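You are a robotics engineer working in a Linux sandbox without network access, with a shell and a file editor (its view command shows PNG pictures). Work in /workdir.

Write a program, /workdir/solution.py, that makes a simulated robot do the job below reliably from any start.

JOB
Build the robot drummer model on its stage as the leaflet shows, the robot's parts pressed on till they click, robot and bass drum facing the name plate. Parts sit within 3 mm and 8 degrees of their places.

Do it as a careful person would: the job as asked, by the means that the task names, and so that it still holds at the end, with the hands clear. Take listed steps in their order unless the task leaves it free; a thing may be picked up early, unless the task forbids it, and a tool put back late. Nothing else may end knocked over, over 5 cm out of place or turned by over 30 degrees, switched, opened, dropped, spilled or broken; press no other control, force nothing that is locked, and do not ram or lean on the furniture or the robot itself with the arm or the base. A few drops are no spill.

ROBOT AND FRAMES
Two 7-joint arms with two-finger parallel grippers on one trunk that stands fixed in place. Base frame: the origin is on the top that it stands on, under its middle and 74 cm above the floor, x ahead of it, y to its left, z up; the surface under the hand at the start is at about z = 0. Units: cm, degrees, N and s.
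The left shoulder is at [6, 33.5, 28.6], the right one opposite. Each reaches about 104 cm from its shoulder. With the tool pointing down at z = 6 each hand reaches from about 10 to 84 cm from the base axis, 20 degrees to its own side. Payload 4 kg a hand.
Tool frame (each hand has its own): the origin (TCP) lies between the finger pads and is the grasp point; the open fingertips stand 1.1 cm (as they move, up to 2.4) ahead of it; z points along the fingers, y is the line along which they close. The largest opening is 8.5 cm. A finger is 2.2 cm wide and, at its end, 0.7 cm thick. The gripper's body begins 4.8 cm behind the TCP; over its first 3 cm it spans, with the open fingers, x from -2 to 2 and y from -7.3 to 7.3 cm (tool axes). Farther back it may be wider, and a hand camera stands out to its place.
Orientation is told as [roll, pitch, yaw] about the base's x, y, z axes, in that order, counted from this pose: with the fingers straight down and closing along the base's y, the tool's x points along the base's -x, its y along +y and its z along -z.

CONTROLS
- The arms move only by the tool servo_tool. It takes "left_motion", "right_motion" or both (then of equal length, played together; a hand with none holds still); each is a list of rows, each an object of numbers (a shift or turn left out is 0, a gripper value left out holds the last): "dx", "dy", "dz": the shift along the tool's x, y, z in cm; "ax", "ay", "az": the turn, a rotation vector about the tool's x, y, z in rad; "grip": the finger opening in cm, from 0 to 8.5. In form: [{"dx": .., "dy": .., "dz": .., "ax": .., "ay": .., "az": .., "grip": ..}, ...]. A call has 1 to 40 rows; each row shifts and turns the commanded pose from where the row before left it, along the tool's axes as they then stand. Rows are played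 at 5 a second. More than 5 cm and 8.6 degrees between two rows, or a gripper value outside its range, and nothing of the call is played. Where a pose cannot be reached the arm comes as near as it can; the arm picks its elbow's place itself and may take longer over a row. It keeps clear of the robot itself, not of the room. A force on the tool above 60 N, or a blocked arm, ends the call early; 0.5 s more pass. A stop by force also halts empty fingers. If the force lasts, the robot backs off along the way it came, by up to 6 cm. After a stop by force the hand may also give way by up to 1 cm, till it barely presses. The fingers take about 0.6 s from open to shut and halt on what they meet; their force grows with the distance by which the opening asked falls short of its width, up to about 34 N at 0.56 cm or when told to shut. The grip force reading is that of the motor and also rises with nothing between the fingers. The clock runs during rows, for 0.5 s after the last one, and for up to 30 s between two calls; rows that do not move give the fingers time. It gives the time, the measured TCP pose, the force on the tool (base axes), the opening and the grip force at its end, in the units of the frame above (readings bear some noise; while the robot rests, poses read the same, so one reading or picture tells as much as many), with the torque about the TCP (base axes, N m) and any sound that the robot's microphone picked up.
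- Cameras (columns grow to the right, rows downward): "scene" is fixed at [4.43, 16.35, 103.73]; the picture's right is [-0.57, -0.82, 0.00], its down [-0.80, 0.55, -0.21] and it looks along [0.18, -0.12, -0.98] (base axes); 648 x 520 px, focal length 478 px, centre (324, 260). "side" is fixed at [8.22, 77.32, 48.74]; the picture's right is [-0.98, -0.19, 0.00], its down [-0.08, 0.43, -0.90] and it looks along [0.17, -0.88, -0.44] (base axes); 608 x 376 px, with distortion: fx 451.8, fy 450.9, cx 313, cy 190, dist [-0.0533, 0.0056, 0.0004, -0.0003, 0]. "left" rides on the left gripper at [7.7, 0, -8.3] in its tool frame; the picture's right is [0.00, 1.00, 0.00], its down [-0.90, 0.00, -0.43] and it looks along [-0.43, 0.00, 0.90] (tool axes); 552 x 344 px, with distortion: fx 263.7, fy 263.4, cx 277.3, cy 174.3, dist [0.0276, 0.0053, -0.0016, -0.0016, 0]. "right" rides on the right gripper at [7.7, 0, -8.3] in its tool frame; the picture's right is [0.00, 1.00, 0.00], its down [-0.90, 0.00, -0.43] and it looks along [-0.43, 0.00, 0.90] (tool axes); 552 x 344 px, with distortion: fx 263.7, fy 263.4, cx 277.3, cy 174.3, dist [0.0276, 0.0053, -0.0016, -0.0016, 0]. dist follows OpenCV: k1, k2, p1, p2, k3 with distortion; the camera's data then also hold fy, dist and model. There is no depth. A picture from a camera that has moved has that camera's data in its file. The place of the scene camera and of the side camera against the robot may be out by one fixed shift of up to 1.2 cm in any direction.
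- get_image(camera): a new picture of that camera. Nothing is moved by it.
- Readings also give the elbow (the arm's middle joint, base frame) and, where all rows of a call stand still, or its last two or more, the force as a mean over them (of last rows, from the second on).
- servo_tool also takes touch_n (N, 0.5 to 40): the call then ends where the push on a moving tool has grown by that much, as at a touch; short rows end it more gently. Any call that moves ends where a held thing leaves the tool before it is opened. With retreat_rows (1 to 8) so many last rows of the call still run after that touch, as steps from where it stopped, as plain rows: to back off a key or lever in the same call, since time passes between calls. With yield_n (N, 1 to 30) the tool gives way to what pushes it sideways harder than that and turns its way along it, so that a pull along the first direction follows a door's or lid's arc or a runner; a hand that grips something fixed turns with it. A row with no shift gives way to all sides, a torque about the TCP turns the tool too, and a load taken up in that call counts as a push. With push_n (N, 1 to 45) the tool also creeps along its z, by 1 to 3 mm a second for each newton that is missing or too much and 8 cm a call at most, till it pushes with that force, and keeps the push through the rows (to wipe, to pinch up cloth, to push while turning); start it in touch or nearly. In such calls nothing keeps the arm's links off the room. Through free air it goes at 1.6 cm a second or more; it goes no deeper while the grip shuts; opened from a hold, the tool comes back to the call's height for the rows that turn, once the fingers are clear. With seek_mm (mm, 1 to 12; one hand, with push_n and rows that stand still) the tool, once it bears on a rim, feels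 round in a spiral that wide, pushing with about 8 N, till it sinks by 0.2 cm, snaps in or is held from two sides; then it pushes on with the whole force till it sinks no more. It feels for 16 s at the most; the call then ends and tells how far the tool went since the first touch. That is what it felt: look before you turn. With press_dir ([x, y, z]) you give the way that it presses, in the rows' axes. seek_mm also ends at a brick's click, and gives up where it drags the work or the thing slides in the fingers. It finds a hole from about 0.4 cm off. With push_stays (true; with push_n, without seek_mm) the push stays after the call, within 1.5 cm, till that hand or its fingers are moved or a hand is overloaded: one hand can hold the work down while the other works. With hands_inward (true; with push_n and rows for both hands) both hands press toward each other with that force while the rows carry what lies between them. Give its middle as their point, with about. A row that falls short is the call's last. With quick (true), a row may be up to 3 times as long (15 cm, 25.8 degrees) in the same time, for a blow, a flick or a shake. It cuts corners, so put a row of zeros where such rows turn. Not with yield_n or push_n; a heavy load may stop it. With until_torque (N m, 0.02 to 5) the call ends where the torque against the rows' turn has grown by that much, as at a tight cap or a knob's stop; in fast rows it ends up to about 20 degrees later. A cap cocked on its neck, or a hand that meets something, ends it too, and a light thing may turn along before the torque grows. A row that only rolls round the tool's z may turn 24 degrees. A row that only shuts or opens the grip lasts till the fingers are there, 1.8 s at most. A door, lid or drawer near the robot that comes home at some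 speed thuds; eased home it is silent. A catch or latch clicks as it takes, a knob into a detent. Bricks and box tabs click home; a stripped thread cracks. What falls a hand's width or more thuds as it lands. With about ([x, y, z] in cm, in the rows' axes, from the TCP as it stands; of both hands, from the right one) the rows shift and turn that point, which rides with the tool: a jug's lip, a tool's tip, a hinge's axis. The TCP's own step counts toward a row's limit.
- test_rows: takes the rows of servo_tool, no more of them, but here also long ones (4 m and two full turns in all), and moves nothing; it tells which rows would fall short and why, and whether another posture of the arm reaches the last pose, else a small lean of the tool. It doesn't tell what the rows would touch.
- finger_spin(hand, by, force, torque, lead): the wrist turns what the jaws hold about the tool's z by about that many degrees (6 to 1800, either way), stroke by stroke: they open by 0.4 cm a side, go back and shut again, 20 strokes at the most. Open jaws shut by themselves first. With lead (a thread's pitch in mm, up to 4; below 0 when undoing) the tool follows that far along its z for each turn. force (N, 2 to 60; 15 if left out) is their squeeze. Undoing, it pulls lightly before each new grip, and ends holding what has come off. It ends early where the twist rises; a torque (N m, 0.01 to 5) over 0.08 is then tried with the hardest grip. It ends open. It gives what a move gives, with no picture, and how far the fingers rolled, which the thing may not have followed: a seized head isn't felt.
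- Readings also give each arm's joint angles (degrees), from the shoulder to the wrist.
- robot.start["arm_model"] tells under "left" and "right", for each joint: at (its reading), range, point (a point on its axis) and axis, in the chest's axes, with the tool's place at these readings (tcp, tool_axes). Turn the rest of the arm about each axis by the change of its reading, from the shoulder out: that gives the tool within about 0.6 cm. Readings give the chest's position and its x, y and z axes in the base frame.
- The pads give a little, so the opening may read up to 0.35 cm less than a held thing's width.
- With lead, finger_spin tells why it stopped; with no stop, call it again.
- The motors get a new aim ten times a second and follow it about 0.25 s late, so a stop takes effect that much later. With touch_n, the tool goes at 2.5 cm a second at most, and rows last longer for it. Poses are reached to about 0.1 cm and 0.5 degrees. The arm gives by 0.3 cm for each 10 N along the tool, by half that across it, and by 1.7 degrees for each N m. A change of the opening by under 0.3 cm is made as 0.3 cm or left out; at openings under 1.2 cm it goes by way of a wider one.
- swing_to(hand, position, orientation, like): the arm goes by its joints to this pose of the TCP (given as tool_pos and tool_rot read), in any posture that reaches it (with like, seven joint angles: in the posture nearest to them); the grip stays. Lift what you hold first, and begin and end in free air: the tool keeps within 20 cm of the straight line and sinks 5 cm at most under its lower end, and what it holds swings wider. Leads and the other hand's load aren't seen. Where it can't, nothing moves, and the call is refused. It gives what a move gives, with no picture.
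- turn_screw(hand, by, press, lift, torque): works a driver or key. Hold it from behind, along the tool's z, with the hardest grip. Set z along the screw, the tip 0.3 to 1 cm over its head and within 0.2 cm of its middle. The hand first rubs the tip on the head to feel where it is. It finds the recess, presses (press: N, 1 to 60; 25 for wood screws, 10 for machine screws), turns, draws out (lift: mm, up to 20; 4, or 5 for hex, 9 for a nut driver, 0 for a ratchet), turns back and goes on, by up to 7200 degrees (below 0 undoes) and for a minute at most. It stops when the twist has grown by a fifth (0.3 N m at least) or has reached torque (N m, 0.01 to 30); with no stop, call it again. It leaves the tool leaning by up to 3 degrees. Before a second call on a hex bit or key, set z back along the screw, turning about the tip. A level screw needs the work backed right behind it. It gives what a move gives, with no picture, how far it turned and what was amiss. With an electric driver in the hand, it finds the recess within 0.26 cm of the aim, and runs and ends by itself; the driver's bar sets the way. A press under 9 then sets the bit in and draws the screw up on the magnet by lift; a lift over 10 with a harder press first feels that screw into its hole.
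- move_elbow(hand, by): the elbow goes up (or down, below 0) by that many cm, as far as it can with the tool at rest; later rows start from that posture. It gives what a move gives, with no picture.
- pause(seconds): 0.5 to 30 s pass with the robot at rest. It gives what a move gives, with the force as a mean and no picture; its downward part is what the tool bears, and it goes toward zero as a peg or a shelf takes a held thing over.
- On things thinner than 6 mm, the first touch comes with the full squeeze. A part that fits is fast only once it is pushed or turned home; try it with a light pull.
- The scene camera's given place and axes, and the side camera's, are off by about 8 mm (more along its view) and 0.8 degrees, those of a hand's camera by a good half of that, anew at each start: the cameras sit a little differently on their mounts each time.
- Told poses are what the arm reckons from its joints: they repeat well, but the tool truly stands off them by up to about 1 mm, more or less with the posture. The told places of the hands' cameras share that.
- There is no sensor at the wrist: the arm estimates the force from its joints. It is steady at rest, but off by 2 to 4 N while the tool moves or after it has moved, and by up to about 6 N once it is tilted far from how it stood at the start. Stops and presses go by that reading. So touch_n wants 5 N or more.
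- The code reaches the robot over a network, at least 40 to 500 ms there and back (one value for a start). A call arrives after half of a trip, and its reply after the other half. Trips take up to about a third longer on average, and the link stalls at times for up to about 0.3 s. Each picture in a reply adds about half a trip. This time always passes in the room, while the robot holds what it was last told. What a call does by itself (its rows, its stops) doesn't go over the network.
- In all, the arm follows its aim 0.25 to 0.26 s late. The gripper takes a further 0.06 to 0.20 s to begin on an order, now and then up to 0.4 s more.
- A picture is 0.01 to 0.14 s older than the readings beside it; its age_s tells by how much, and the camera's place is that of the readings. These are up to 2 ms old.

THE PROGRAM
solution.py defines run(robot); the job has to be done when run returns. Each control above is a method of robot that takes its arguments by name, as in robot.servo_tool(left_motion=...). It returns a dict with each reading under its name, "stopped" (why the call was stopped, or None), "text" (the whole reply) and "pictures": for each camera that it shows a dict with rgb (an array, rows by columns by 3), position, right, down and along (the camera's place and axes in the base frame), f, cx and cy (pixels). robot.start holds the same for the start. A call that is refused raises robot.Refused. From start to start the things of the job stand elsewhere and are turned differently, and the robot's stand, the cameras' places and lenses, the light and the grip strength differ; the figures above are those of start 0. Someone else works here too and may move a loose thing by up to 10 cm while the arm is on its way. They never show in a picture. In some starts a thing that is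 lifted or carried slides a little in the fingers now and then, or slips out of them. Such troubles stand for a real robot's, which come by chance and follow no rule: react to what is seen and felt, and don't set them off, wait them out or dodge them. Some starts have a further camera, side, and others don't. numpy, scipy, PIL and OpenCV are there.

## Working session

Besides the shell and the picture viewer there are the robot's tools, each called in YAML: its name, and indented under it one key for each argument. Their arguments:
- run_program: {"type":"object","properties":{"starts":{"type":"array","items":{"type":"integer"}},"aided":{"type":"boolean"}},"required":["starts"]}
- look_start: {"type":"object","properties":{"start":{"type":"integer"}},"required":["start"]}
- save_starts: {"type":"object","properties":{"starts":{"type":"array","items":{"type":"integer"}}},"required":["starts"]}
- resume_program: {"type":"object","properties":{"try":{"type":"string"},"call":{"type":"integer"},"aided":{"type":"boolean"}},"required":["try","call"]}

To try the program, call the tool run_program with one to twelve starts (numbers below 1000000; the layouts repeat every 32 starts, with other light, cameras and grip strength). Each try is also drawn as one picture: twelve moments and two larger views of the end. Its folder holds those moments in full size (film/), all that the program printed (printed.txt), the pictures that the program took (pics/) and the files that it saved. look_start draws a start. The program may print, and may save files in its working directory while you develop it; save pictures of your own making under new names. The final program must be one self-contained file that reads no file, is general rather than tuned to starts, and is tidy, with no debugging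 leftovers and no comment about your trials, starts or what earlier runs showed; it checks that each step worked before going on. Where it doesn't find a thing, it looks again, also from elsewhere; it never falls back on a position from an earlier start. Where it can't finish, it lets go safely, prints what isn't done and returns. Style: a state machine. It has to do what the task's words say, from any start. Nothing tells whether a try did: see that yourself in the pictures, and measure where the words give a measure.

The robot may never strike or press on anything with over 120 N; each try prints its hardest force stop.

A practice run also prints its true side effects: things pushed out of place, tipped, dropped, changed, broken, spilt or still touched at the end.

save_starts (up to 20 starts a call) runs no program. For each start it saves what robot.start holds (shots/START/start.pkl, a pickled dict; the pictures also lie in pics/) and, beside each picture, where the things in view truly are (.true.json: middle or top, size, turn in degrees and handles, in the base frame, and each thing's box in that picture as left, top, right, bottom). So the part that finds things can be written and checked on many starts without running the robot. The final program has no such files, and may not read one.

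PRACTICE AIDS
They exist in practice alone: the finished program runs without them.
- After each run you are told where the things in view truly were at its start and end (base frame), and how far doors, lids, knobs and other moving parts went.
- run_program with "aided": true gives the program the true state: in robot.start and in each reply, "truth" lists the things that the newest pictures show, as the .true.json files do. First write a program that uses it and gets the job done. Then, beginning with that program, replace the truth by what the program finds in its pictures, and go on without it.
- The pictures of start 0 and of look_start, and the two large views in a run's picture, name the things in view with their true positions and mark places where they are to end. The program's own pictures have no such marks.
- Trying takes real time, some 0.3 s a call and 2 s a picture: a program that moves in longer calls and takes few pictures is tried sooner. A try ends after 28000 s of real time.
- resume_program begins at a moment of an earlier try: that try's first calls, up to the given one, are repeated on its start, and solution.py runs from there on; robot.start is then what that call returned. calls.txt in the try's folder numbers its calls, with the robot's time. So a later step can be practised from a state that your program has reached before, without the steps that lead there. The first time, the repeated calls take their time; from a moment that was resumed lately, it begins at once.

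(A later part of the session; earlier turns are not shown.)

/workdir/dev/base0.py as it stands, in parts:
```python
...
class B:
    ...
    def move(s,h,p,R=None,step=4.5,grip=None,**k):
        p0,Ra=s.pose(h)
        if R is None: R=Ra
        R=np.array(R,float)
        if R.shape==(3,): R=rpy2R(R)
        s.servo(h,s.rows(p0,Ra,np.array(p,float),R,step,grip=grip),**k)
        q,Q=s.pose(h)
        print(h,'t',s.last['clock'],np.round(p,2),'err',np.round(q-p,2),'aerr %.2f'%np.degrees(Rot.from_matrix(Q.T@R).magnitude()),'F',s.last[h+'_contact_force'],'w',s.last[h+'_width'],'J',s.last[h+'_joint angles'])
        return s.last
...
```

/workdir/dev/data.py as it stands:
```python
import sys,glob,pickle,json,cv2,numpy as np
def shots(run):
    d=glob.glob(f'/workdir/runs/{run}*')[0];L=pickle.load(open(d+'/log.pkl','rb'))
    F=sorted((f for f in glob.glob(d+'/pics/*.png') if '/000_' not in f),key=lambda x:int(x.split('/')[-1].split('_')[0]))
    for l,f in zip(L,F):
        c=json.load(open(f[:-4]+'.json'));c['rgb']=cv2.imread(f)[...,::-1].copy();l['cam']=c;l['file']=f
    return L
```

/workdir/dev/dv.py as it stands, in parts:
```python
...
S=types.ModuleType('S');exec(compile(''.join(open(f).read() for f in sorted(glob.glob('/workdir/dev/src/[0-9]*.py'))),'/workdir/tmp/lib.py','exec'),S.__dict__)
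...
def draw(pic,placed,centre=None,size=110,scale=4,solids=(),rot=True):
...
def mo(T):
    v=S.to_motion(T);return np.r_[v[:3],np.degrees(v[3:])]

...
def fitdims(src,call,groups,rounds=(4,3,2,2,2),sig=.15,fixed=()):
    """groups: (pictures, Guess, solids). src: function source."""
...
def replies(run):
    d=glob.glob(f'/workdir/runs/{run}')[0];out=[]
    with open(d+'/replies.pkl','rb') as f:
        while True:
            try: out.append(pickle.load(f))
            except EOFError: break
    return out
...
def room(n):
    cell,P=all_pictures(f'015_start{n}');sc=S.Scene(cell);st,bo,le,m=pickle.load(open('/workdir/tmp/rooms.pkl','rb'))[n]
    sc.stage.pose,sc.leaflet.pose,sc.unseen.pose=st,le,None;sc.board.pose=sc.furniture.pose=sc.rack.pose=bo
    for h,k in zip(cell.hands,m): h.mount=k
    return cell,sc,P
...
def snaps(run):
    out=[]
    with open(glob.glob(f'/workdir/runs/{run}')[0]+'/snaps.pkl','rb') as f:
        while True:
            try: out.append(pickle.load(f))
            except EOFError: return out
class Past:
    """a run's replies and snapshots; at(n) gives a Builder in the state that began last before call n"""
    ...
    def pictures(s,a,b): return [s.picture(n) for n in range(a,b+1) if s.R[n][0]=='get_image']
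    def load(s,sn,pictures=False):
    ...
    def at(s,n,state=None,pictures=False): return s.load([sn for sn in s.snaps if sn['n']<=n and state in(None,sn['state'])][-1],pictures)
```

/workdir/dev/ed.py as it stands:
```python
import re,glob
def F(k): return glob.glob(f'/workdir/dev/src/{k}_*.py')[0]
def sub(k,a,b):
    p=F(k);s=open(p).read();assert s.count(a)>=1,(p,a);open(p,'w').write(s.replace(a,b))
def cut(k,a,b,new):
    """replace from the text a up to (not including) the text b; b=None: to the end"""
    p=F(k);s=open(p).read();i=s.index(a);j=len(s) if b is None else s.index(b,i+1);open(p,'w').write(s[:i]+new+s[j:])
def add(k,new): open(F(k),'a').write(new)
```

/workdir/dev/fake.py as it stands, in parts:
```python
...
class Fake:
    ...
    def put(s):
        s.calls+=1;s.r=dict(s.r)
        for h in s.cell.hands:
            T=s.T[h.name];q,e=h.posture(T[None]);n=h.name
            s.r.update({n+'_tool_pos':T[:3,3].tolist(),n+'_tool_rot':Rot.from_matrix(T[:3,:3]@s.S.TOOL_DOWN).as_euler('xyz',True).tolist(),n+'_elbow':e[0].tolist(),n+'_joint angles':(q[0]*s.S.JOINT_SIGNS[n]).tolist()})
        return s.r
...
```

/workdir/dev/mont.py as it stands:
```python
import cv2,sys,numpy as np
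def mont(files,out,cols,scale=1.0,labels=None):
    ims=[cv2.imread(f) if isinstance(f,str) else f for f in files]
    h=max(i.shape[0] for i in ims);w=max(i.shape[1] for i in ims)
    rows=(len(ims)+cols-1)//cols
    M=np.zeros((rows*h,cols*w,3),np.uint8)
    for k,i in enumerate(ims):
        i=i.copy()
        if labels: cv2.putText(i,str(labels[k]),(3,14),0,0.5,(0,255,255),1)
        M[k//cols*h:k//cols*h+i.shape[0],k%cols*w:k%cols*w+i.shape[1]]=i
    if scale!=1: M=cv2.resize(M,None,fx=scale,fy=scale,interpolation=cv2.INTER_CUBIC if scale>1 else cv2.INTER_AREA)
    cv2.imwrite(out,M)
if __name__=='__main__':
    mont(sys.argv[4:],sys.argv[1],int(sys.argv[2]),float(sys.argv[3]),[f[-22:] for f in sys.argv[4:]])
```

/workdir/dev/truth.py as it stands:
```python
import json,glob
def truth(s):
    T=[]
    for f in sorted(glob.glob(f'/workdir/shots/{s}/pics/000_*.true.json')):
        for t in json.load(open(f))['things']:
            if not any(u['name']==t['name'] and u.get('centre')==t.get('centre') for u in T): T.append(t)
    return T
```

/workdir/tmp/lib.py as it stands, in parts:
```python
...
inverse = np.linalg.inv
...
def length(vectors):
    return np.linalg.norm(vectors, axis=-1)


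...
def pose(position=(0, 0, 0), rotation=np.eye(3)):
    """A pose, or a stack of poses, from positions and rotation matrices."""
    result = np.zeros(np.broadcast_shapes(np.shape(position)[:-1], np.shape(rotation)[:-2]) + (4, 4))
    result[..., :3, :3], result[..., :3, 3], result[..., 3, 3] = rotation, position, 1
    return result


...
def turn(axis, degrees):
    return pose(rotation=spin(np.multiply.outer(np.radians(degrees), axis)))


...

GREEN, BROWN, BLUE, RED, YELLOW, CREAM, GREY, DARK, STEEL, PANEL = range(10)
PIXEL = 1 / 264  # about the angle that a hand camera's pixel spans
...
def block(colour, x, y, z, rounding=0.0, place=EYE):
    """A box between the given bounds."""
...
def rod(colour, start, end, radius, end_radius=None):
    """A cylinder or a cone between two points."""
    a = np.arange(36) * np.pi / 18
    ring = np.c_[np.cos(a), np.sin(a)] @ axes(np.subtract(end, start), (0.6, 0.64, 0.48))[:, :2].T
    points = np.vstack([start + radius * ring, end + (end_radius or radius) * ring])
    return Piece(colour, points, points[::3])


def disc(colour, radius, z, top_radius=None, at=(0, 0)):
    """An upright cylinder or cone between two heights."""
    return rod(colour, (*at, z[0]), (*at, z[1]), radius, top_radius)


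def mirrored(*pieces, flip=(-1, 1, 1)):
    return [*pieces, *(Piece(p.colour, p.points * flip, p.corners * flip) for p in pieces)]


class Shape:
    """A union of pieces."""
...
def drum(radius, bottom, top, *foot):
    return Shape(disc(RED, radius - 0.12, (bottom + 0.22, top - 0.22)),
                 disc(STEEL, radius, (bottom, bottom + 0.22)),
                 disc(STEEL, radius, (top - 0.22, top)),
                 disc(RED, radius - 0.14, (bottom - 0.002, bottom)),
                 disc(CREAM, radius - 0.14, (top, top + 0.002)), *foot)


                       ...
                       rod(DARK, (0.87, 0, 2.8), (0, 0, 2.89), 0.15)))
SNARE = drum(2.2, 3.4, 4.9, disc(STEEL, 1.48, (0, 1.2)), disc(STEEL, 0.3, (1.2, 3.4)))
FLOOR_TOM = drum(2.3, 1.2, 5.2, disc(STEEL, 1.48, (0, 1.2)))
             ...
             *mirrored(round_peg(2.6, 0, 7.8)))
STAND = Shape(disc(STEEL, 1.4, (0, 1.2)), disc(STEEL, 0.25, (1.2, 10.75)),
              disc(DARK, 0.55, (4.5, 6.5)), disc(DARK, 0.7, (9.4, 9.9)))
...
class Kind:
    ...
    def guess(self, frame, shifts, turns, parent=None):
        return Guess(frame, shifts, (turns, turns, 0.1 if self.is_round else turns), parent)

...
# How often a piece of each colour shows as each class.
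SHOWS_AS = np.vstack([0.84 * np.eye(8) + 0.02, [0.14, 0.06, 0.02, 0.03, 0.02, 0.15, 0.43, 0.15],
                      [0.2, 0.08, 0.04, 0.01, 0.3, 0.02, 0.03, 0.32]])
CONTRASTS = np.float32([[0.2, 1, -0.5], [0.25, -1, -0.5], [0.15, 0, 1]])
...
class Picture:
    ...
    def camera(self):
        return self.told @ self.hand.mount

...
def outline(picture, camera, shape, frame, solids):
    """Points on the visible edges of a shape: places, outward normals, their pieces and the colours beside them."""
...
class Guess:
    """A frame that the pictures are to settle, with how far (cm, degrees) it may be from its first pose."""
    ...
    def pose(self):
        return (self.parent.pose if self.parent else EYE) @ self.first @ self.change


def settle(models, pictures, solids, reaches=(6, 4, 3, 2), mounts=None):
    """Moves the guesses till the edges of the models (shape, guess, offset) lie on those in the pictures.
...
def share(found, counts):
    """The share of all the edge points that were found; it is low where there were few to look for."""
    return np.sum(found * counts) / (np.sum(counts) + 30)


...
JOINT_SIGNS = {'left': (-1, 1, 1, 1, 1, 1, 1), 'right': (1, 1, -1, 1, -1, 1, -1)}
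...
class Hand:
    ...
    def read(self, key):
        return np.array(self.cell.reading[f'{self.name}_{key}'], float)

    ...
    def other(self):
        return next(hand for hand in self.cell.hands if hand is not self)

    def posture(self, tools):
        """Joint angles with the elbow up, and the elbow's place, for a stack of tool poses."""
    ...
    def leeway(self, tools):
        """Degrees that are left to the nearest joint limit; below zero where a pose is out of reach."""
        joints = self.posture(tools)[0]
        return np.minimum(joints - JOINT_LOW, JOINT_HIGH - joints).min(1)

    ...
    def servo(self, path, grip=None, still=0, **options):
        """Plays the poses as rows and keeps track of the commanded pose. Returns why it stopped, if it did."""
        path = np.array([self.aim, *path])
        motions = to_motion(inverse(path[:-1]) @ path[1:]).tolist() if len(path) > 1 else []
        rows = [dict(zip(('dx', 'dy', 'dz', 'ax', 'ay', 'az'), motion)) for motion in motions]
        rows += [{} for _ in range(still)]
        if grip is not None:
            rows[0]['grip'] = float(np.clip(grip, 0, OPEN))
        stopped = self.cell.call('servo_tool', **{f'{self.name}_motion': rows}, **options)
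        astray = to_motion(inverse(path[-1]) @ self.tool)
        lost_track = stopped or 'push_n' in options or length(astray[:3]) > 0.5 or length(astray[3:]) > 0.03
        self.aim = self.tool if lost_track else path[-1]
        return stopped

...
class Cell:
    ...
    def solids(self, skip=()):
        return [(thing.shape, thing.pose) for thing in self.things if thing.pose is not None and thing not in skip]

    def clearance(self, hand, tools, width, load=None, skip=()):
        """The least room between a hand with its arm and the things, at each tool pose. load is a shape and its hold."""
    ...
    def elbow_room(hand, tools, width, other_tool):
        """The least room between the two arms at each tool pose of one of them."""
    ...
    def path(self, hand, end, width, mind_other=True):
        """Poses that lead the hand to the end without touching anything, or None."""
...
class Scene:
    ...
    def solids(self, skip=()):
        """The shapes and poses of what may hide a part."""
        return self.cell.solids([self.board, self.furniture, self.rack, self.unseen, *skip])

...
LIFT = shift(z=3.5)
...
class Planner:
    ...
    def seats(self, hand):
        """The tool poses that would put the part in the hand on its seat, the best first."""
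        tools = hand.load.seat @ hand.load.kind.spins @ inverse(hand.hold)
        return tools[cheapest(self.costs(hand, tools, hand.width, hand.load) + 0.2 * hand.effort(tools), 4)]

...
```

View /workdir/tmp/a.png

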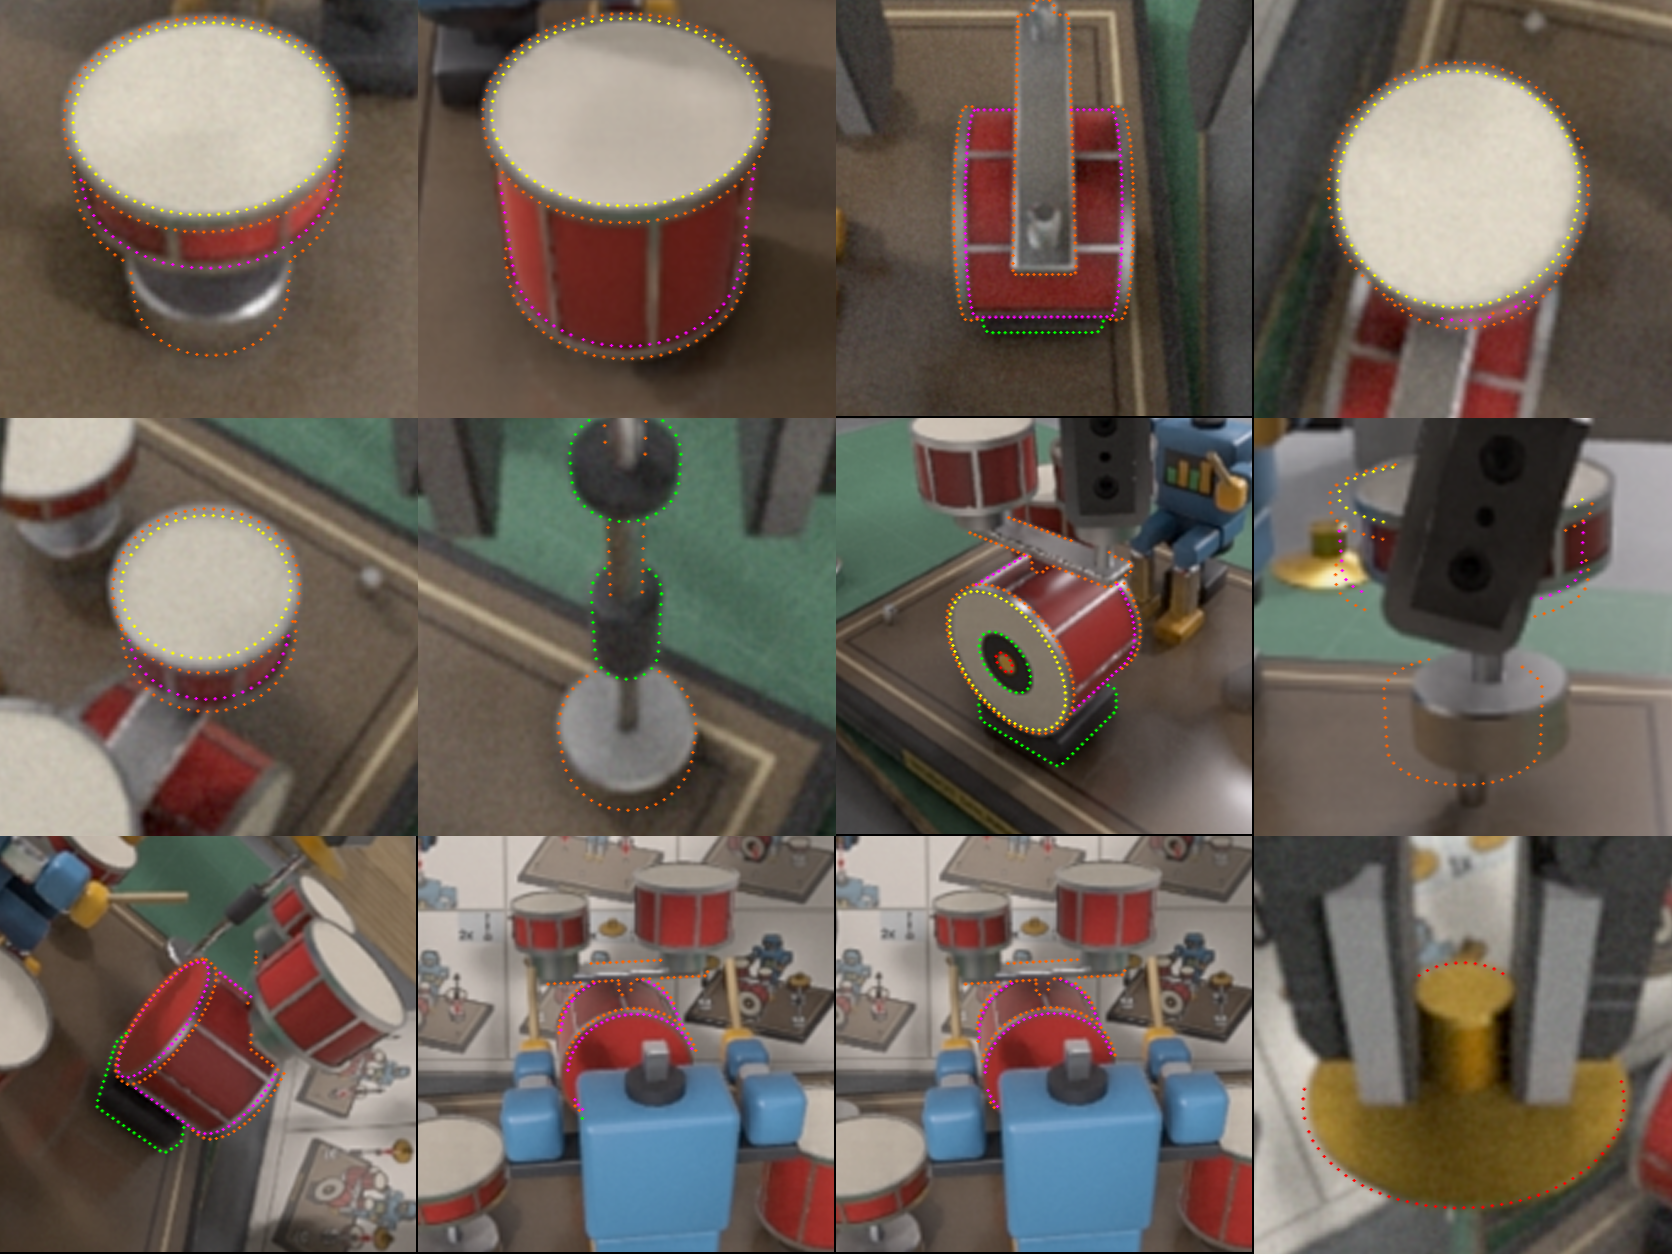

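```bash
cd /workdir; awk '/FIND small tom/{f=1} f' tmp/r0/log.txt | cut -c1-170 | grep -v "no way" | awk '{k=$3 $4 $5 $6; c[k]++; if (c[k]<=3) print}' | head -90
```

```text
1358 #877 FIND small tom right
1375 #884    confirm small tom True 0.38 True [12.6  13.42  0.02  0.55  2.11 82.31]
1375 #884 PICK small tom right
1382 #887    refine True 0.42 [-0.02 -0.04  0.02 -0.62 -0.41  0.  ]
1388 #890    grip right at [12.63 13.39  0.05] g [0.   0.   3.47] [ 0.  0. -1.] w 2.94/3.00 tilt 2
1389 #891 CARRY small tom right
1389 #892    load True 0.41 [ 0.07 -0.06 -0.06  0.78 -0.23 -0.06]
1394 #893 LINE_UP small tom right
1398 #896    load True 0.33 [-0.02  0.11 -0.04 -0.45 -0.08  0.16]
1398 #896    measure 1 [0.8  0.34 0.48] stage [ 0.    0.   -0.03] [ 0.23 -0.37  1.2   2.48  0.39  0.  ] [-0.1  -0.04 -0.06 -0.84 -2.79 -0.62]
1400 #899    load True 0.32 [ 0.06  0.06 -0.01 -0.6   0.62  0.16]
1400 #899    measure 1 [0.8  0.31 0.47] stage [ 0.   -0.01  0.02] [-0.08  0.2   1.28 -0.06 -0.35  0.  ] [-0.1  -0.04 -0.09 -0.93 -1.78 -0.43]
1403 #902    load True 0.32 [-0.03 -0.01 -0.02 -0.14 -0.25  0.17]
1403 #902    measure 1 [0.79 0.32 0.45] stage [ 0.01 -0.01 -0.  ] [-0.02 -0.01  1.26 -0.3  -0.25  0.  ] [-0.12 -0.04 -0.13 -0.95 -1.39 -0.34]
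1403 #902 SEAT small tom right
1408 #904    stop right row 11 ( [32.32 -4.89 13.91] [-1.6 -0.9  2.1] h 0.37
1408 #905    load True 0.33 [-0.01 -0.   -0.01  0.09  0.07  0.15]
1410 #906    push (8,) {} [ 0.03  0.   -0.03]  [-2.3 -2.1  7.9] h 0.35
1413 #908 CHECK small tom right
1413 #909    measure 1 [0.75 0.38 0.39] stage [0.02 0.02 0.02] [ 0.1  -0.37  0.08  3.6   0.85  0.  ] [-0.14 -0.04 -0.12 -0.62 -2.94  0.72]
1439 #919    measure 3 [0.64] stage [-0.03 -0.02  0.03]
1439 #919    measure 3 [0.65 0.53 0.57] stage [-0.01 -0.   -0.  ] [ 0.01  0.08 -0.02  0.71  0.52  0.  ] [-0.04  0.04 -0.02  0.29  0.04  0.94]
1439 #919 FIND large cymbal's stand right
1439 #919 PICK large cymbal's stand right
1444 #921    refine True 0.37 [-0.04  0.08 -0.12  0.16  0.05 -0.  ]
1450 #924    grip right at [33.78 13.28  0.67] g [0.   0.   6.65] [ 0.  0. -1.] w 1.21/1.10 tilt 0
1452 #925 CARRY large cymbal's stand right
1452 #926    load True 0.21 [ 0.    0.12  0.03  0.34  0.88 -0.22]
1454 #927 LINE_UP large cymbal's stand right
1456 #930    load True 0.21 [-0.05 -0.02 -0.01  0.49  0.38  0.03]
1456 #930    measure 1 [0.47 0.22] stage [0.01 0.02 0.05] [ 0.    0.    1.22 -0.12 -0.39  0.  ]
1456 #930   !! its seat is not where it was
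1456 #930 RECOVER large cymbal's stand right
1458 #933    measure 2 [0.62] stage [ 0.02 -0.02 -0.01]
1458 #933 CARRY large cymbal's stand right
1458 #934    load True 0.25 [-0.07  0.04  0.04 -0.24 -0.12  0.11]
1461 #935 LINE_UP large cymbal's stand right
1464 #938    load True 0.27 [-0.48  0.01 -0.01 -0.24 -3.15  0.03]
1464 #938    measure 1 [0.47 0.25] stage [-0.03 -0.01  0.02] [-0.23  0.5   1.29  2.6   1.14  0.  ]
1467 #941    load True 0.26 [ 0.    0.05  0.06 -0.22  0.43 -0.2 ]
1467 #941    measure 1 [0.47 0.27] stage [ 0.01  0.01 -0.02] [-0.09  0.11  1.16 -0.66 -0.07  0.  ]
1470 #944    load True 0.25 [-0.01  0.01  0.03 -0.18  0.14  0.1 ]
1470 #944    measure 1 [0.47 0.25] stage [ 0.   -0.02 -0.  ] [-0.01  0.08  1.22 -0.14 -0.27  0.  ]
1470 #944 SEAT large cymbal's stand right
1474 #946    stop right row 12 ( [32.64  7.89  9.81] [-1.7 -1.1  2.2] h 0.38
1474 #947    load True 0.27 [-0.03 -0.    0.03  0.1  -0.01  0.09]
1477 #948    push (8,) {} [ 0.06  0.06 -0.04]  [-2.2 -2.6  9.4] h 0.30
1480 #950 CHECK large cymbal's stand right
1480 #951    measure 1 [0.54 0.07] stage [0.   0.02 0.02] [-0.  0.  0.  0.  0. -0.]
1503 #960    measure 3 [0.6] stage [-0.01 -0.   -0.07]
1503 #960    measure 3 [0.6  0.05] stage [ 0. -0.  0.] [ 0.  0.  0. -0.  0.  0.]
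1503 #960   !! it does not sit in its place
1503 #960 RECOVER large cymbal's stand right
1503 #962    measure 2 [0.52] stage [0.06 0.02 0.07]
1503 #962 FIND large cymbal's stand right
1511 #966    confirm large cymbal's stand False 0.09 False [ 32.26   7.2    2.54  -0.01  -0.11 120.29]
1511 #966    confirm large cymbal's stand False 0.07 False [ 32.26   7.2    2.54  -0.01  -0.11 120.29]
1511 #966    found [("large cymbal's stand", False)]
1528 #974    confirm large cymbal's stand True 0.45 True [ 33.37   9.26   4.08 -77.67  70.4   -1.04]
1528 #974    found []
1528 #974 PICK large cymbal's stand right
1539 #978    refine False 0.23 [ 0.  0.  0.  0. -0.  0.]
1539 #978   !! it is not where it was
1539 #978 RECOVER large cymbal's stand left
1539 #980    measure 2 [0.57] stage [-0.19 -0.04 -0.03]
1539 #980 FIND large cymbal's stand left
1539 #980 PICK large cymbal's stand left
1560 #985    refine True 0.30 [ 0.05  0.04 -0.01 -0.07 -0.25 -0.  ]
1565 #988    grip left at [ 45.45 -19.57   0.81] g [0.27 0.33 7.09] [-0.17 -0.2  -0.97] w 1.21/1.10 tilt 15
1567 #989 CARRY large cymbal's stand left
1567 #990    load False 0.20 [ 0. -0. -0.  0. -0. -0.]
1567 #990   !! it is not to be seen in the fingers
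1567 #992    measure 2 [0.49] stage [-0.02  0.02 -0.08]
1567 #993    load False 0.23 [ 0. -0. -0.  0. -0. -0.]
1567 #993   !! it is not to be seen in the fingers
1567 #995    measure 2 [0.48] stage [-0.    0.01 -0.  ]
1567 #996    load False 0.12 [ 0. -0. -0.  0. -0. -0.]
1567 #998    measure 2 [0.48] stage [-0.   -0.    0.02]
1567 #999    load False 0.14 [ 0. -0. -0.  0. -0. -0.]
1567 #1001    measure 2 [0.48] stage [ 0.01  0.01 -0.03]
1567 #1002    load False 0.09 [ 0. -0. -0.  0. -0. -0.]
1567 #1005    load False 0.12 [ 0. -0. -0.  0. -0. -0.]
1567 #1007    measure 2 [0.49] stage [-0.   -0.01  0.02]
1567 #1008    load False 0.22 [ 0. -0. -0.  0. -0. -0.]
1567 #1010    measure 2 [0.49] stage [-0.   -0.01 -0.03]
1567 #1011    load False 0.16 [ 0. -0. -0.  0. -0. -0.]
1567 #1014    load False 0.13 [ 0. -0. -0.  0. -0. -0.]
1567 #1017    load False 0.11 [ 0. -0. -0.  0. -0. -0.]
1567 #1020    load False 0.22 [ 0. -0. -0.  0. -0. -0.]
1567 #1023    load False 0.16 [ 0. -0. -0.  0. -0. -0.]
```

```bash
cd /workdir; cat > /tmp/e.py <<'E'
from ed import *
sub(10,"GREY, DARK, STEEL, PANEL = range(10)","GREY, DARK, STEEL, SHINE, PANEL = range(11)")
sub(30,"""[0.14, 0.06, 0.02, 0.03, 0.02, 0.15, 0.43, 0.15],
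""","""[0.14, 0.06, 0.02, 0.03, 0.02, 0.15, 0.43, 0.15],
                      [0.05, 0.02, 0.02, 0.02, 0.02, 0.25, 0.52, 0.1],""".replace("0.1],","0.1],\n"))
sub(21,"""                 disc(CREAM, radius - 0.14, (top, top + 0.002)), *foot)
""","""                 disc(SHINE, radius, (top, top + 0.002)),
                 disc(CREAM, radius - 0.14, (top + 0.002, top + 0.004)), *foot)


def pedestal(radius):
    return disc(STEEL, radius, (0, 1.2)), disc(SHINE, radius, (1.2, 1.202))
""")
sub(21,"SNARE = drum(2.2, 3.4, 4.9, disc(STEEL, 1.48, (0, 1.2)),","SNARE = drum(2.2, 3.4, 4.9, *pedestal(1.48),")
sub(21,"STAND = Shape(disc(STEEL, 1.4, (0, 1.2)),","STAND = Shape(*pedestal(1.4),")
E
dev/py /tmp/e.py; cat > /tmp/t.py <<'E'
from dv import *
src='''def bass():
    hoop=lambda c,r,y: rod(c,(0,y[0],4.0),(0,y[1],4.0),r)
    return Shape(block(DARK, (-2.0, 2.0), (-1.8, 1.8), (0, 1.2), 0.2),
             hoop(RED, 2.72, (-1.76, 1.76)), hoop(STEEL, 2.8, (-2.0, -1.76)), hoop(STEEL, 2.8, (1.76, 2.0)), hoop(RED, 2.66, (2.0, 2.0+1/500)), hoop(CREAM, 2.66, (-2.0-1/500, -2.0)), hoop(DARK, 1.18, (-2.0-2/500, -2.0-1/500)), hoop(YELLOW, 0.38, (-2.0-3/500, -2.0-2/500)),
             disc(STEEL, 0.25, (6.7, 7.5)), block(STEEL, (-3.3, 3.3), (-0.6, 0.6), (7.5, 7.8)), *mirrored(disc(STEEL,0.24,(7.8,8.7),at=(2.6,0))))'''
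stand='''def stand():
    return Shape(disc(STEEL, 1.4, (0, 1.2)), disc(SHINE, 1.4, (1.2, 1.2+1/500)), disc(STEEL, 0.25, (1.2, 10.75)),
              disc(DARK, 0.55, (4.5, 6.5)),
              disc(DARK, 0.7, (9.4, 9.9)))'''
def dr(r,b,t,f,ft,shine): return f'''def dr():
    r,b,t={r},{b},{t}
    return Shape(disc(RED, r - 0.12, (b + 0.22, t - 0.22)), disc(STEEL, r, (b, b + 0.22)), disc(STEEL, r, (t - 0.22, t)), disc(RED, r - 0.14, (b - 1/500, b)), disc(SHINE, r, (t, t + 1/500)), disc(CREAM, r - 0.14, (t + 1/500, t + 2/500)),
       disc(STEEL,{f},(0,{ft})), disc(SHINE,{f},({ft},{ft}+1/500)),disc(STEEL,3/10,(1,3)))'''
PA=[Past('019_start3'),Past('019_start0')]
def groups(k,most=14):
    G=[]
    for P in PA:
        pics=[];
        for i,sn in enumerate(P.snaps[:-1]):
            if not sn['things'][7+k]['done']: continue
            b=P.load(sn);part=b.scene.parts[k]
            if any(h.load for h in b.cell.hands) and sn['state']!='LINE_UP': continue
            for p in P.pictures(sn['n']+1,P.snaps[i+1]['n']):
                n=len(S.outline(p,p.camera,part.shape,part.seat,[*p.screens,*b.scene.solids([part])])[0])
                if n>110 and all(S.length(p.camera[:3,3]-q.camera[:3,3])>5 for q in pics): pics.append(p)
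            last=sn
        if not pics: continue
        b=P.load(last);part=b.scene.parts[k];sc=b.scene;good=[]
        for p in pics[:most]:   # put each camera right against the stage
            g=S.Guess(sc.stage.pose,.3,1);f,c=S.settle([(S.STAGE,g,S.EYE)],[p],sc.solids([sc.stage]),(5,3,2))
            if S.share(f,c)>.45 and c.sum()>400: p.told=sc.stage.pose@S.inverse(g.pose)@p.told;good.append(p)
        print(len(pics),len(good));g=S.Guess(part.seat,(.05,.05,.003),(.2,.2,.1 if part.kind.is_round else 3))
        G.append((good,g,sc.solids([part])))
    return G
for k,s,c in ((7,src,'bass()'),(11,stand,'stand()'),(5,dr(2.2,3.4,4.9,1.48,1.2,1),'dr()'),(6,dr(2.3,1.2,5.2,1.48,1.2,1),'dr()'),(8,dr(2.0,1.1,3.5,.92,1.1,1),'dr()'),(9,dr(1.5,1.1,2.7,.92,1.1,1),'dr()')):
    G=groups(k);fitdims(s,c,G);print([mo(g.change) for _,g,_ in G])
E
dev/py /tmp/t.py 2>&1 | cut -c1-420
```

```text
9 8
15 10
def bass():
    hoop=lambda c,r,y: rod(c,(0,y[0],3.90),(0,y[1],3.90),r)
    return Shape(block(DARK, (-1.99, 1.99), (-1.83, 1.83), (0, 1.12), 0.17),
             hoop(RED, 2.70, (-1.72, 1.72)), hoop(STEEL, 2.76, (-2.00, -1.72)), hoop(STEEL, 2.76, (1.72, 2.00)), hoop(RED, 2.68, (2.00, 2.00+1/500)), hoop(CREAM, 2.68, (-2.00-1/500, -2.00)), hoop(DARK, 1.16, (-2.00-2/500, -2.00-1/500)), hoop(YELLOW, 0.39, (-2.00-3/500, -2.00-2/500)),
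             disc(STEEL, 0.25, (6.57, 7.38)), block(STEEL, (-3.18, 3.18), (-0.53, 0.53), (7.38, 7.79)), *mirrored(disc(STEEL,0.24,(7.79,8.70),at=(2.60,0)))) 
  med res 0.45
[array([ 0.01,  0.  , -0.  ,  0.05,  0.  ,  1.86]), array([0.02, 0.08, 0.  , 0.04, 0.05, 0.77])]
1 1
1 1
def stand():
    return Shape(disc(STEEL, 1.38, (0, 1.11)), disc(SHINE, 1.38, (1.11, 1.11+1/500)), disc(STEEL, 0.23, (1.11, 10.75)),
              disc(DARK, 0.56, (4.48, 6.47)),
              disc(DARK, 0.70, (9.40, 9.90))) 
  med res 0.38
[array([-0.01, -0.03, -0.  , -0.02,  0.09,  0.  ]), array([ 0.  ,  0.01, -0.  ,  0.01, -0.02, -0.  ])]
7 6
def dr():
    r,b,t=2.22,3.62,4.88
    return Shape(disc(RED, r - 0.11, (b + 0.17, t - 0.17)), disc(STEEL, r, (b, b + 0.17)), disc(STEEL, r, (t - 0.17, t)), disc(RED, r - 0.15, (b - 1/500, b)), disc(SHINE, r, (t, t + 1/500)), disc(CREAM, r - 0.15, (t + 1/500, t + 2/500)),
       disc(STEEL,1.50,(0,1.08)), disc(SHINE,1.50,(1.08,1.08+1/500)),disc(STEEL,3/10,(1,3))) 
  med res 0.55
[array([ 0.02, -0.04, -0.  ,  0.11, -0.01,  0.  ])]
7 4
14 7
def dr():
    r,b,t=2.26,1.16,5.18
    return Shape(disc(RED, r - 0.07, (b + 0.24, t - 0.24)), disc(STEEL, r, (b, b + 0.24)), disc(STEEL, r, (t - 0.24, t)), disc(RED, r - 0.06, (b - 1/500, b)), disc(SHINE, r, (t, t + 1/500)), disc(CREAM, r - 0.06, (t + 1/500, t + 2/500)),
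       disc(STEEL,1.49,(0,1.20)), disc(SHINE,1.49,(1.20,1.20+1/500)),disc(STEEL,3/10,(1,3))) 
  med res 0.53
[array([ 0.05, -0.  ,  0.  ,  0.08,  0.1 , -0.  ]), array([ 0.03,  0.01, -0.  , -0.07, -0.04, -0.  ])]
5 5
9 7
def dr():
    r,b,t=2.01,1.11,3.53
    return Shape(disc(RED, r - 0.09, (b + 0.26, t - 0.26)), disc(STEEL, r, (b, b + 0.26)), disc(STEEL, r, (t - 0.26, t)), disc(RED, r - 0.13, (b - 1/500, b)), disc(SHINE, r, (t, t + 1/500)), disc(CREAM, r - 0.13, (t + 1/500, t + 2/500)),
       disc(STEEL,0.98,(0,1.11)), disc(SHINE,0.98,(1.11,1.11+1/500)),disc(STEEL,3/10,(1,3))) 
  med res 0.70
[array([-0.01, -0.03,  0.01, -0.34, -0.16,  0.  ]), array([ 0.06,  0.07, -0.01, -0.13,  0.05,  0.  ])]
3 3
4 3
def dr():
    r,b,t=1.50,1.12,2.72
    return Shape(disc(RED, r - 0.10, (b + 0.25, t - 0.25)), disc(STEEL, r, (b, b + 0.25)), disc(STEEL, r, (t - 0.25, t)), disc(RED, r - 0.09, (b - 1/500, b)), disc(SHINE, r, (t, t + 1/500)), disc(CREAM, r - 0.09, (t + 1/500, t + 2/500)),
       disc(STEEL,0.99,(0,1.10)), disc(SHINE,0.99,(1.10,1.10+1/500)),disc(STEEL,3/10,(1,3))) 
  med res 0.76
[array([ 0.07,  0.02,  0.  ,  0.11,  0.16, -0.  ]), array([ 0.03, -0.04, -0.  ,  0.  ,  0.  , -0.  ])]
```

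```bash
cd /workdir; cat > /tmp/t.py <<'E'
from dv import *
def dr(r,b,t,f,ft): return f'''def dr():
    r,b,t={r},{b},{t}
    return Shape(disc(RED, r - 0.1, (b + 0.23, t - 0.22)), disc(STEEL, r, (b, b + 0.23)), disc(STEEL, r, (t - 0.22, t)), disc(RED, r - 0.12, (b - 1/500, b)), disc(SHINE, r, (t, t + 1/500)), disc(CREAM, r - 0.14, (t + 1/500, t + 2/500)),
       disc(STEEL,{f},(0,{ft})), disc(SHINE,{f},({ft},{ft}+1/500)),disc(STEEL,0.3,(1,7/2)))'''
for k,s in ((5,dr(2.2,3.55,4.9,1.5,1.1)),(6,dr(2.3,1.15,5.2,1.5,1.1)),(8,dr(2.0,1.1,3.5,.99,1.1)),(9,dr(1.5,1.1,2.7,.99,1.1))):
    G=[]
    for n in (0,1,3,4,6,7,15,25):
        cell,sc,P=room(n)
        for p,T in zip(sc.parts,pickle.load(open(f'/workdir/tmp/parts{n}.pkl','rb'))): p.pose=T
        part=sc.parts[k];sol=sc.solids([part])
        pics=sorted([p for p in P if len(S.outline(p,p.camera,part.shape,part.pose,[*p.screens,*sol])[0])>50],key=lambda p:S.length(p.camera[:3,3]-part.centre))[:5]
        G.append((pics,part.kind.guess(part.pose,.3,5),sol))
    sh=fitdims(s,'dr()',G,fixed=())
    if k==5: mont([draw(p,[(sh,g.pose)],size=70,scale=4.5) for P,g,_ in G for p in P[:2]],'/workdir/tmp/a.png',4)
E
dev/py /tmp/t.py 2>&1 | cut -c1-300
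```

```text
def dr():
    r,b,t=2.19,3.59,4.80
    return Shape(disc(RED, r - 0.04, (b + 0.24, t - 0.15)), disc(STEEL, r, (b, b + 0.24)), disc(STEEL, r, (t - 0.15, t)), disc(RED, r - 0.12, (b - 1/500, b)), disc(SHINE, r, (t, t + 1/500)), disc(CREAM, r - 0.06, (t + 1/500, t + 2/500)),
       disc(STEEL,1.51,(0,1.08)), disc(SHINE,1.51,(1.08,1.08+1/500)),disc(STEEL,0.22,(1,7/2))) 
  med res 0.56
def dr():
    r,b,t=2.32,0.97,5.20
    return Shape(disc(RED, r - 0.09, (b + 0.53, t - 0.14)), disc(STEEL, r, (b, b + 0.53)), disc(STEEL, r, (t - 0.14, t)), disc(RED, r - 0.12, (b - 1/500, b)), disc(SHINE, r, (t, t + 1/500)), disc(CREAM, r - 0.10, (t + 1/500, t + 2/500)),
       disc(STEEL,1.44,(0,1.10)), disc(SHINE,1.44,(1.10,1.10+1/500)),disc(STEEL,0.30,(1,7/2))) 
  med res 0.58
def dr():
    r,b,t=2.00,1.11,3.45
    return Shape(disc(RED, r - 0.11, (b + 0.25, t - 0.07)), disc(STEEL, r, (b, b + 0.25)), disc(STEEL, r, (t - 0.07, t)), disc(RED, r - 0.13, (b - 1/500, b)), disc(SHINE, r, (t, t + 1/500)), disc(CREAM, r - 0.01, (t + 1/500, t + 2/500)),
       disc(STEEL,0.99,(0,1.02)), disc(SHINE,0.99,(1.02,1.02+1/500)),disc(STEEL,0.35,(1,7/2))) 
  med res 0.46
def dr():
    r,b,t=1.52,1.10,2.65
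    return Shape(disc(RED, r - 0.06, (b + 0.24, t - 0.08)), disc(STEEL, r, (b, b + 0.24)), disc(STEEL, r, (t - 0.08, t)), disc(RED, r - 0.13, (b - 1/500, b)), disc(SHINE, r, (t, t + 1/500)), disc(CREAM, r - 0.14, (t + 1/500, t + 2/500)),
       disc(STEEL,0.97,(0,1.04)), disc(SHINE,0.97,(1.04,1.04+1/500)),disc(STEEL,0.27,(1,7/2))) 
  med res 0.53
```

```bash
cd /workdir; cat > /tmp/t.py <<'E'
from dv import *
P=Past('019_start0');b=P.at(682,'CARRY');c=b.cell;h=b.hand
for x in c.hands: print(x.name,mo(x.aim),x.leeway(x.aim[None]),x.posture(x.aim[None])[0],x.read('joint angles')*S.JOINT_SIGNS[x.name],c.clearance(x,x.aim[None],x.width,skip=[x.load]),c.elbow_room(x,x.aim[None],x.width,x.other.aim))
T=b.planner.seats(h);print(len(T))
for t in T:
    p=c.path(h,S.LIFT@t,h.width,mind_other=False);print(p is not None and len(p), p is not None and c.elbow_room(h,p,8.5,h.other.aim))
o=h.other
import itertools
places = np.array(list(itertools.product((24, 32, 40), o.side * np.array([14, 26, 38, 50, 62]), [24])))
parks = (S.pose(places, S.TOOL_DOWN)[:, None] @ S.turn(S.Z, np.array([10, 90, 170, 260]))).reshape(-1, 4, 4)
parks = parks[(c.clearance(o, parks, 8.5) > 2) & (o.leeway(parks) > 3)]
for k in parks[::4]:
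    t=time.time();print(k[:3,3],c.path(o,k,8.5) is not None,'%.1f'%(time.time()-t))
E
dev/py /tmp/t.py; grep -A12 "#682 CARRY" tmp/r0/log.txt | cut -c1-120
```

```text
left [  40.06   -9.65   13.26 -108.69  132.6     7.62] [42.65] [[-55.85  44.89   0.    72.83   8.48  68.35  41.92]] [-42.8  48.  -26.   71.9  27.6  72.5  28.8] [1.47] [1.48]
right [  48.63  -11.     18.97 -173.01   19.41   34.57] [23.97] [[19.65 42.66  0.   69.73 11.92 87.03 29.79]] [24.3 42.6 -9.5 70.  17.1 88.2 25.3] [2.27] [1.65]
3
1 [0.99]
3 [ 1.1   0.46 -0.19]
3 [0.97 1.14 1.38]
[ 24. -14.  24.] False 0.0
[ 24. -26.  24.] False 0.9
[ 24. -38.  24.] False 0.9
[ 24. -50.  24.] False 0.9
[ 24. -62.  24.] False 1.0
[ 32. -14.  24.] False 0.0
[ 32. -26.  24.] False 0.0
[ 32. -38.  24.] False 0.9
[ 32. -50.  24.] False 0.9
[ 32. -62.  24.] False 1.0
[ 40. -14.  24.] False 0.0
[ 40. -26.  24.] False 0.0
[ 40. -38.  24.] False 1.0
[ 40. -62.  24.] False 0.9
1016 #682 CARRY snare drum left
1016 #683    load True 0.32 [-0.01 -0.1  -0.04  0.89 -0.04 -0.06]
1016 #683    no way left [40.09 -9.7  11.48] [ 0.04  0.17 -0.99]
1016 #683    no way left [40.31 -9.69 11.48] [-0.02  0.17 -0.99]
1016 #683    no way left [39.89 -9.64 11.48] [ 0.1   0.14 -0.99]
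1016 #683 PASS_ON snare drum left
1016 #683 SET_DOWN snare drum left
1016 #683    no way left [ 30.77 -20.94  10.46] [ 0.06  0.16 -0.99]
1016 #683    no way left [ 22.58 -11.76  10.46] [ 0.14  0.1  -0.99]
1016 #683    no way left [ 30.61 -24.73  10.46] [ 0.16  0.06 -0.99]
1016 #683    no way left [ 31.08 -22.92  10.46] [ 0.17 -0.   -0.99]
1016 #683    no way left [23.1  -1.59 10.46] [ 0.12  0.12 -0.99]
1016 #683   !! there is no place to put it down
```

```bash
cd /workdir; cat > /tmp/t.py <<'E'
from dv import *
R=replies('019_start3')
for a,h in ((56,'right'),(101,'left'),(109,'left'),(611,'right')):
    for n in range(a,a+5):
        r=R[n][2]
        if R[n][0]=='servo_tool': print(n,{k:v for k,v in R[n][1].items() if 'motion' not in k},r[h+'_tool_pos'],r[h+'_contact_force'],r[h+'_width'],r.get('heard'),r['clock'])
    print()
print(R[58][2]['text'][:900])
E
dev/py /tmp/t.py
```

```text
56 {'touch_n': 6} [33.42, 2.29, 7.68] [-0.4, 0.0, 0.5] 3.6 None 129.7
58 {'push_n': 28, 'press_dir': [0.01047178411624579, -0.0017452326684366166, 0.9999436463623113]} [33.41, 2.29, 7.54] [-4.5, -6.7, 27.4] 3.6 snap 131.9
59 {} [33.38, 2.25, 7.54] [0.0, -0.1, -0.3] 5.44 None 133.9
60 {} [33.29, 2.23, 11.69] [-0.3, 0.2, 0.2] 5.44 None 135.4

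101 {'touch_n': 6} [36.74, -0.57, 12.35] [0.8, -0.3, 1.6] 1.2 None 210.2
103 {'push_n': 8, 'press_dir': [-0.017452406437283515, 2.168404344971009e-19, 0.9998476951563912]} [36.76, -0.57, 12.3] [0.9, 0.2, 7.4] 1.2 None 212.1
104 {} [36.74, -0.55, 12.31] [-0.3, 0.8, 0.3] 3.0 None 213.5
105 {} [36.75, -0.56, 17.37] [0.8, 1.7, -0.4] 3.0 None 215.1

109 {'touch_n': 6} [33.58, -0.85, 13.62] [-1.1, 0.8, 1.7] 0.0 None 220.1
110 {'push_n': 28, 'press_dir': [-0.012217000835247167, -0.00349039090672337, 0.9999192777729158]} [33.62, -0.91, 13.49] [-3.5, 4.5, 27.0] 0.0 snap 221.7
111 {} [33.71, -0.78, 16.08] [0.3, -0.3, 0.1] 0.0 None 222.8
112 {} [33.71, -0.79, 16.08] [0.4, -0.3, 0.0] 4.0 None 224.0

611 {'touch_n': 6} [35.58, 8.98, 7.79] [-1.0, -0.8, 2.3] 4.32 None 809.3
613 {'push_n': 8, 'press_dir': [0.2739592186924325, -0.006714166421265461, 0.9617178725919052]} [35.58, 9.0, 7.77] [-1.8, -1.8, 7.3] 4.32 None 811.2
614 {} [35.57, 8.99, 7.78] [-0.7, -0.5, 1.3] 6.17 None 812.8
615 {} [35.17, 10.41, 12.7] [-0.8, -0.9, -0.2] 6.17 None 814.4

clock: 131.9
left_tool_pos: [41.62, 18.85, 18.7]
left_tool_rot: [-0.2, -2.6, -50.0]
left_contact_force: [-1.0, 0.5, 1.5]
left_mean force: [-1.03, 0.47, 1.53]
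left_torque: [-0.14, -0.24, -0.02]
left_width: 8.52
left_gripper_force: 0.1
left_joint angles: [45.7, 18.3, 32.6, 111.6, -14.6, 51.7, -135.6]
left_elbow: [15.92, 23.81, 68.43]
right_tool_pos: [33.41, 2.29, 7.54]
right_tool_rot: [0.0, -0.7, 6.2]
right_contact_force: [-4.5, -6.7, 27.4]
right_mean force: [-3.39, -4.99, 21.63]
right_torque: [-0.16, 0.19, 0.02]
right_width: 3.6
right_gripper_force: 38.3
right_joint angles: [38.5, 37.7, -20.6, 104.5, 19.9, 40.9, 116.0]
right_elbow: [26.39, -17.48, 62.02]
right joints allow a turn about the tool's z of: [360.0, -100.0]
chest position: [-0.01, -0.01, 28.57]
chest axes: [[1.0, 0.0, 0.0003], [0.0, 1.0, 0.0], [-0.0003, 0.0, 1.0]]
heard: snap
```

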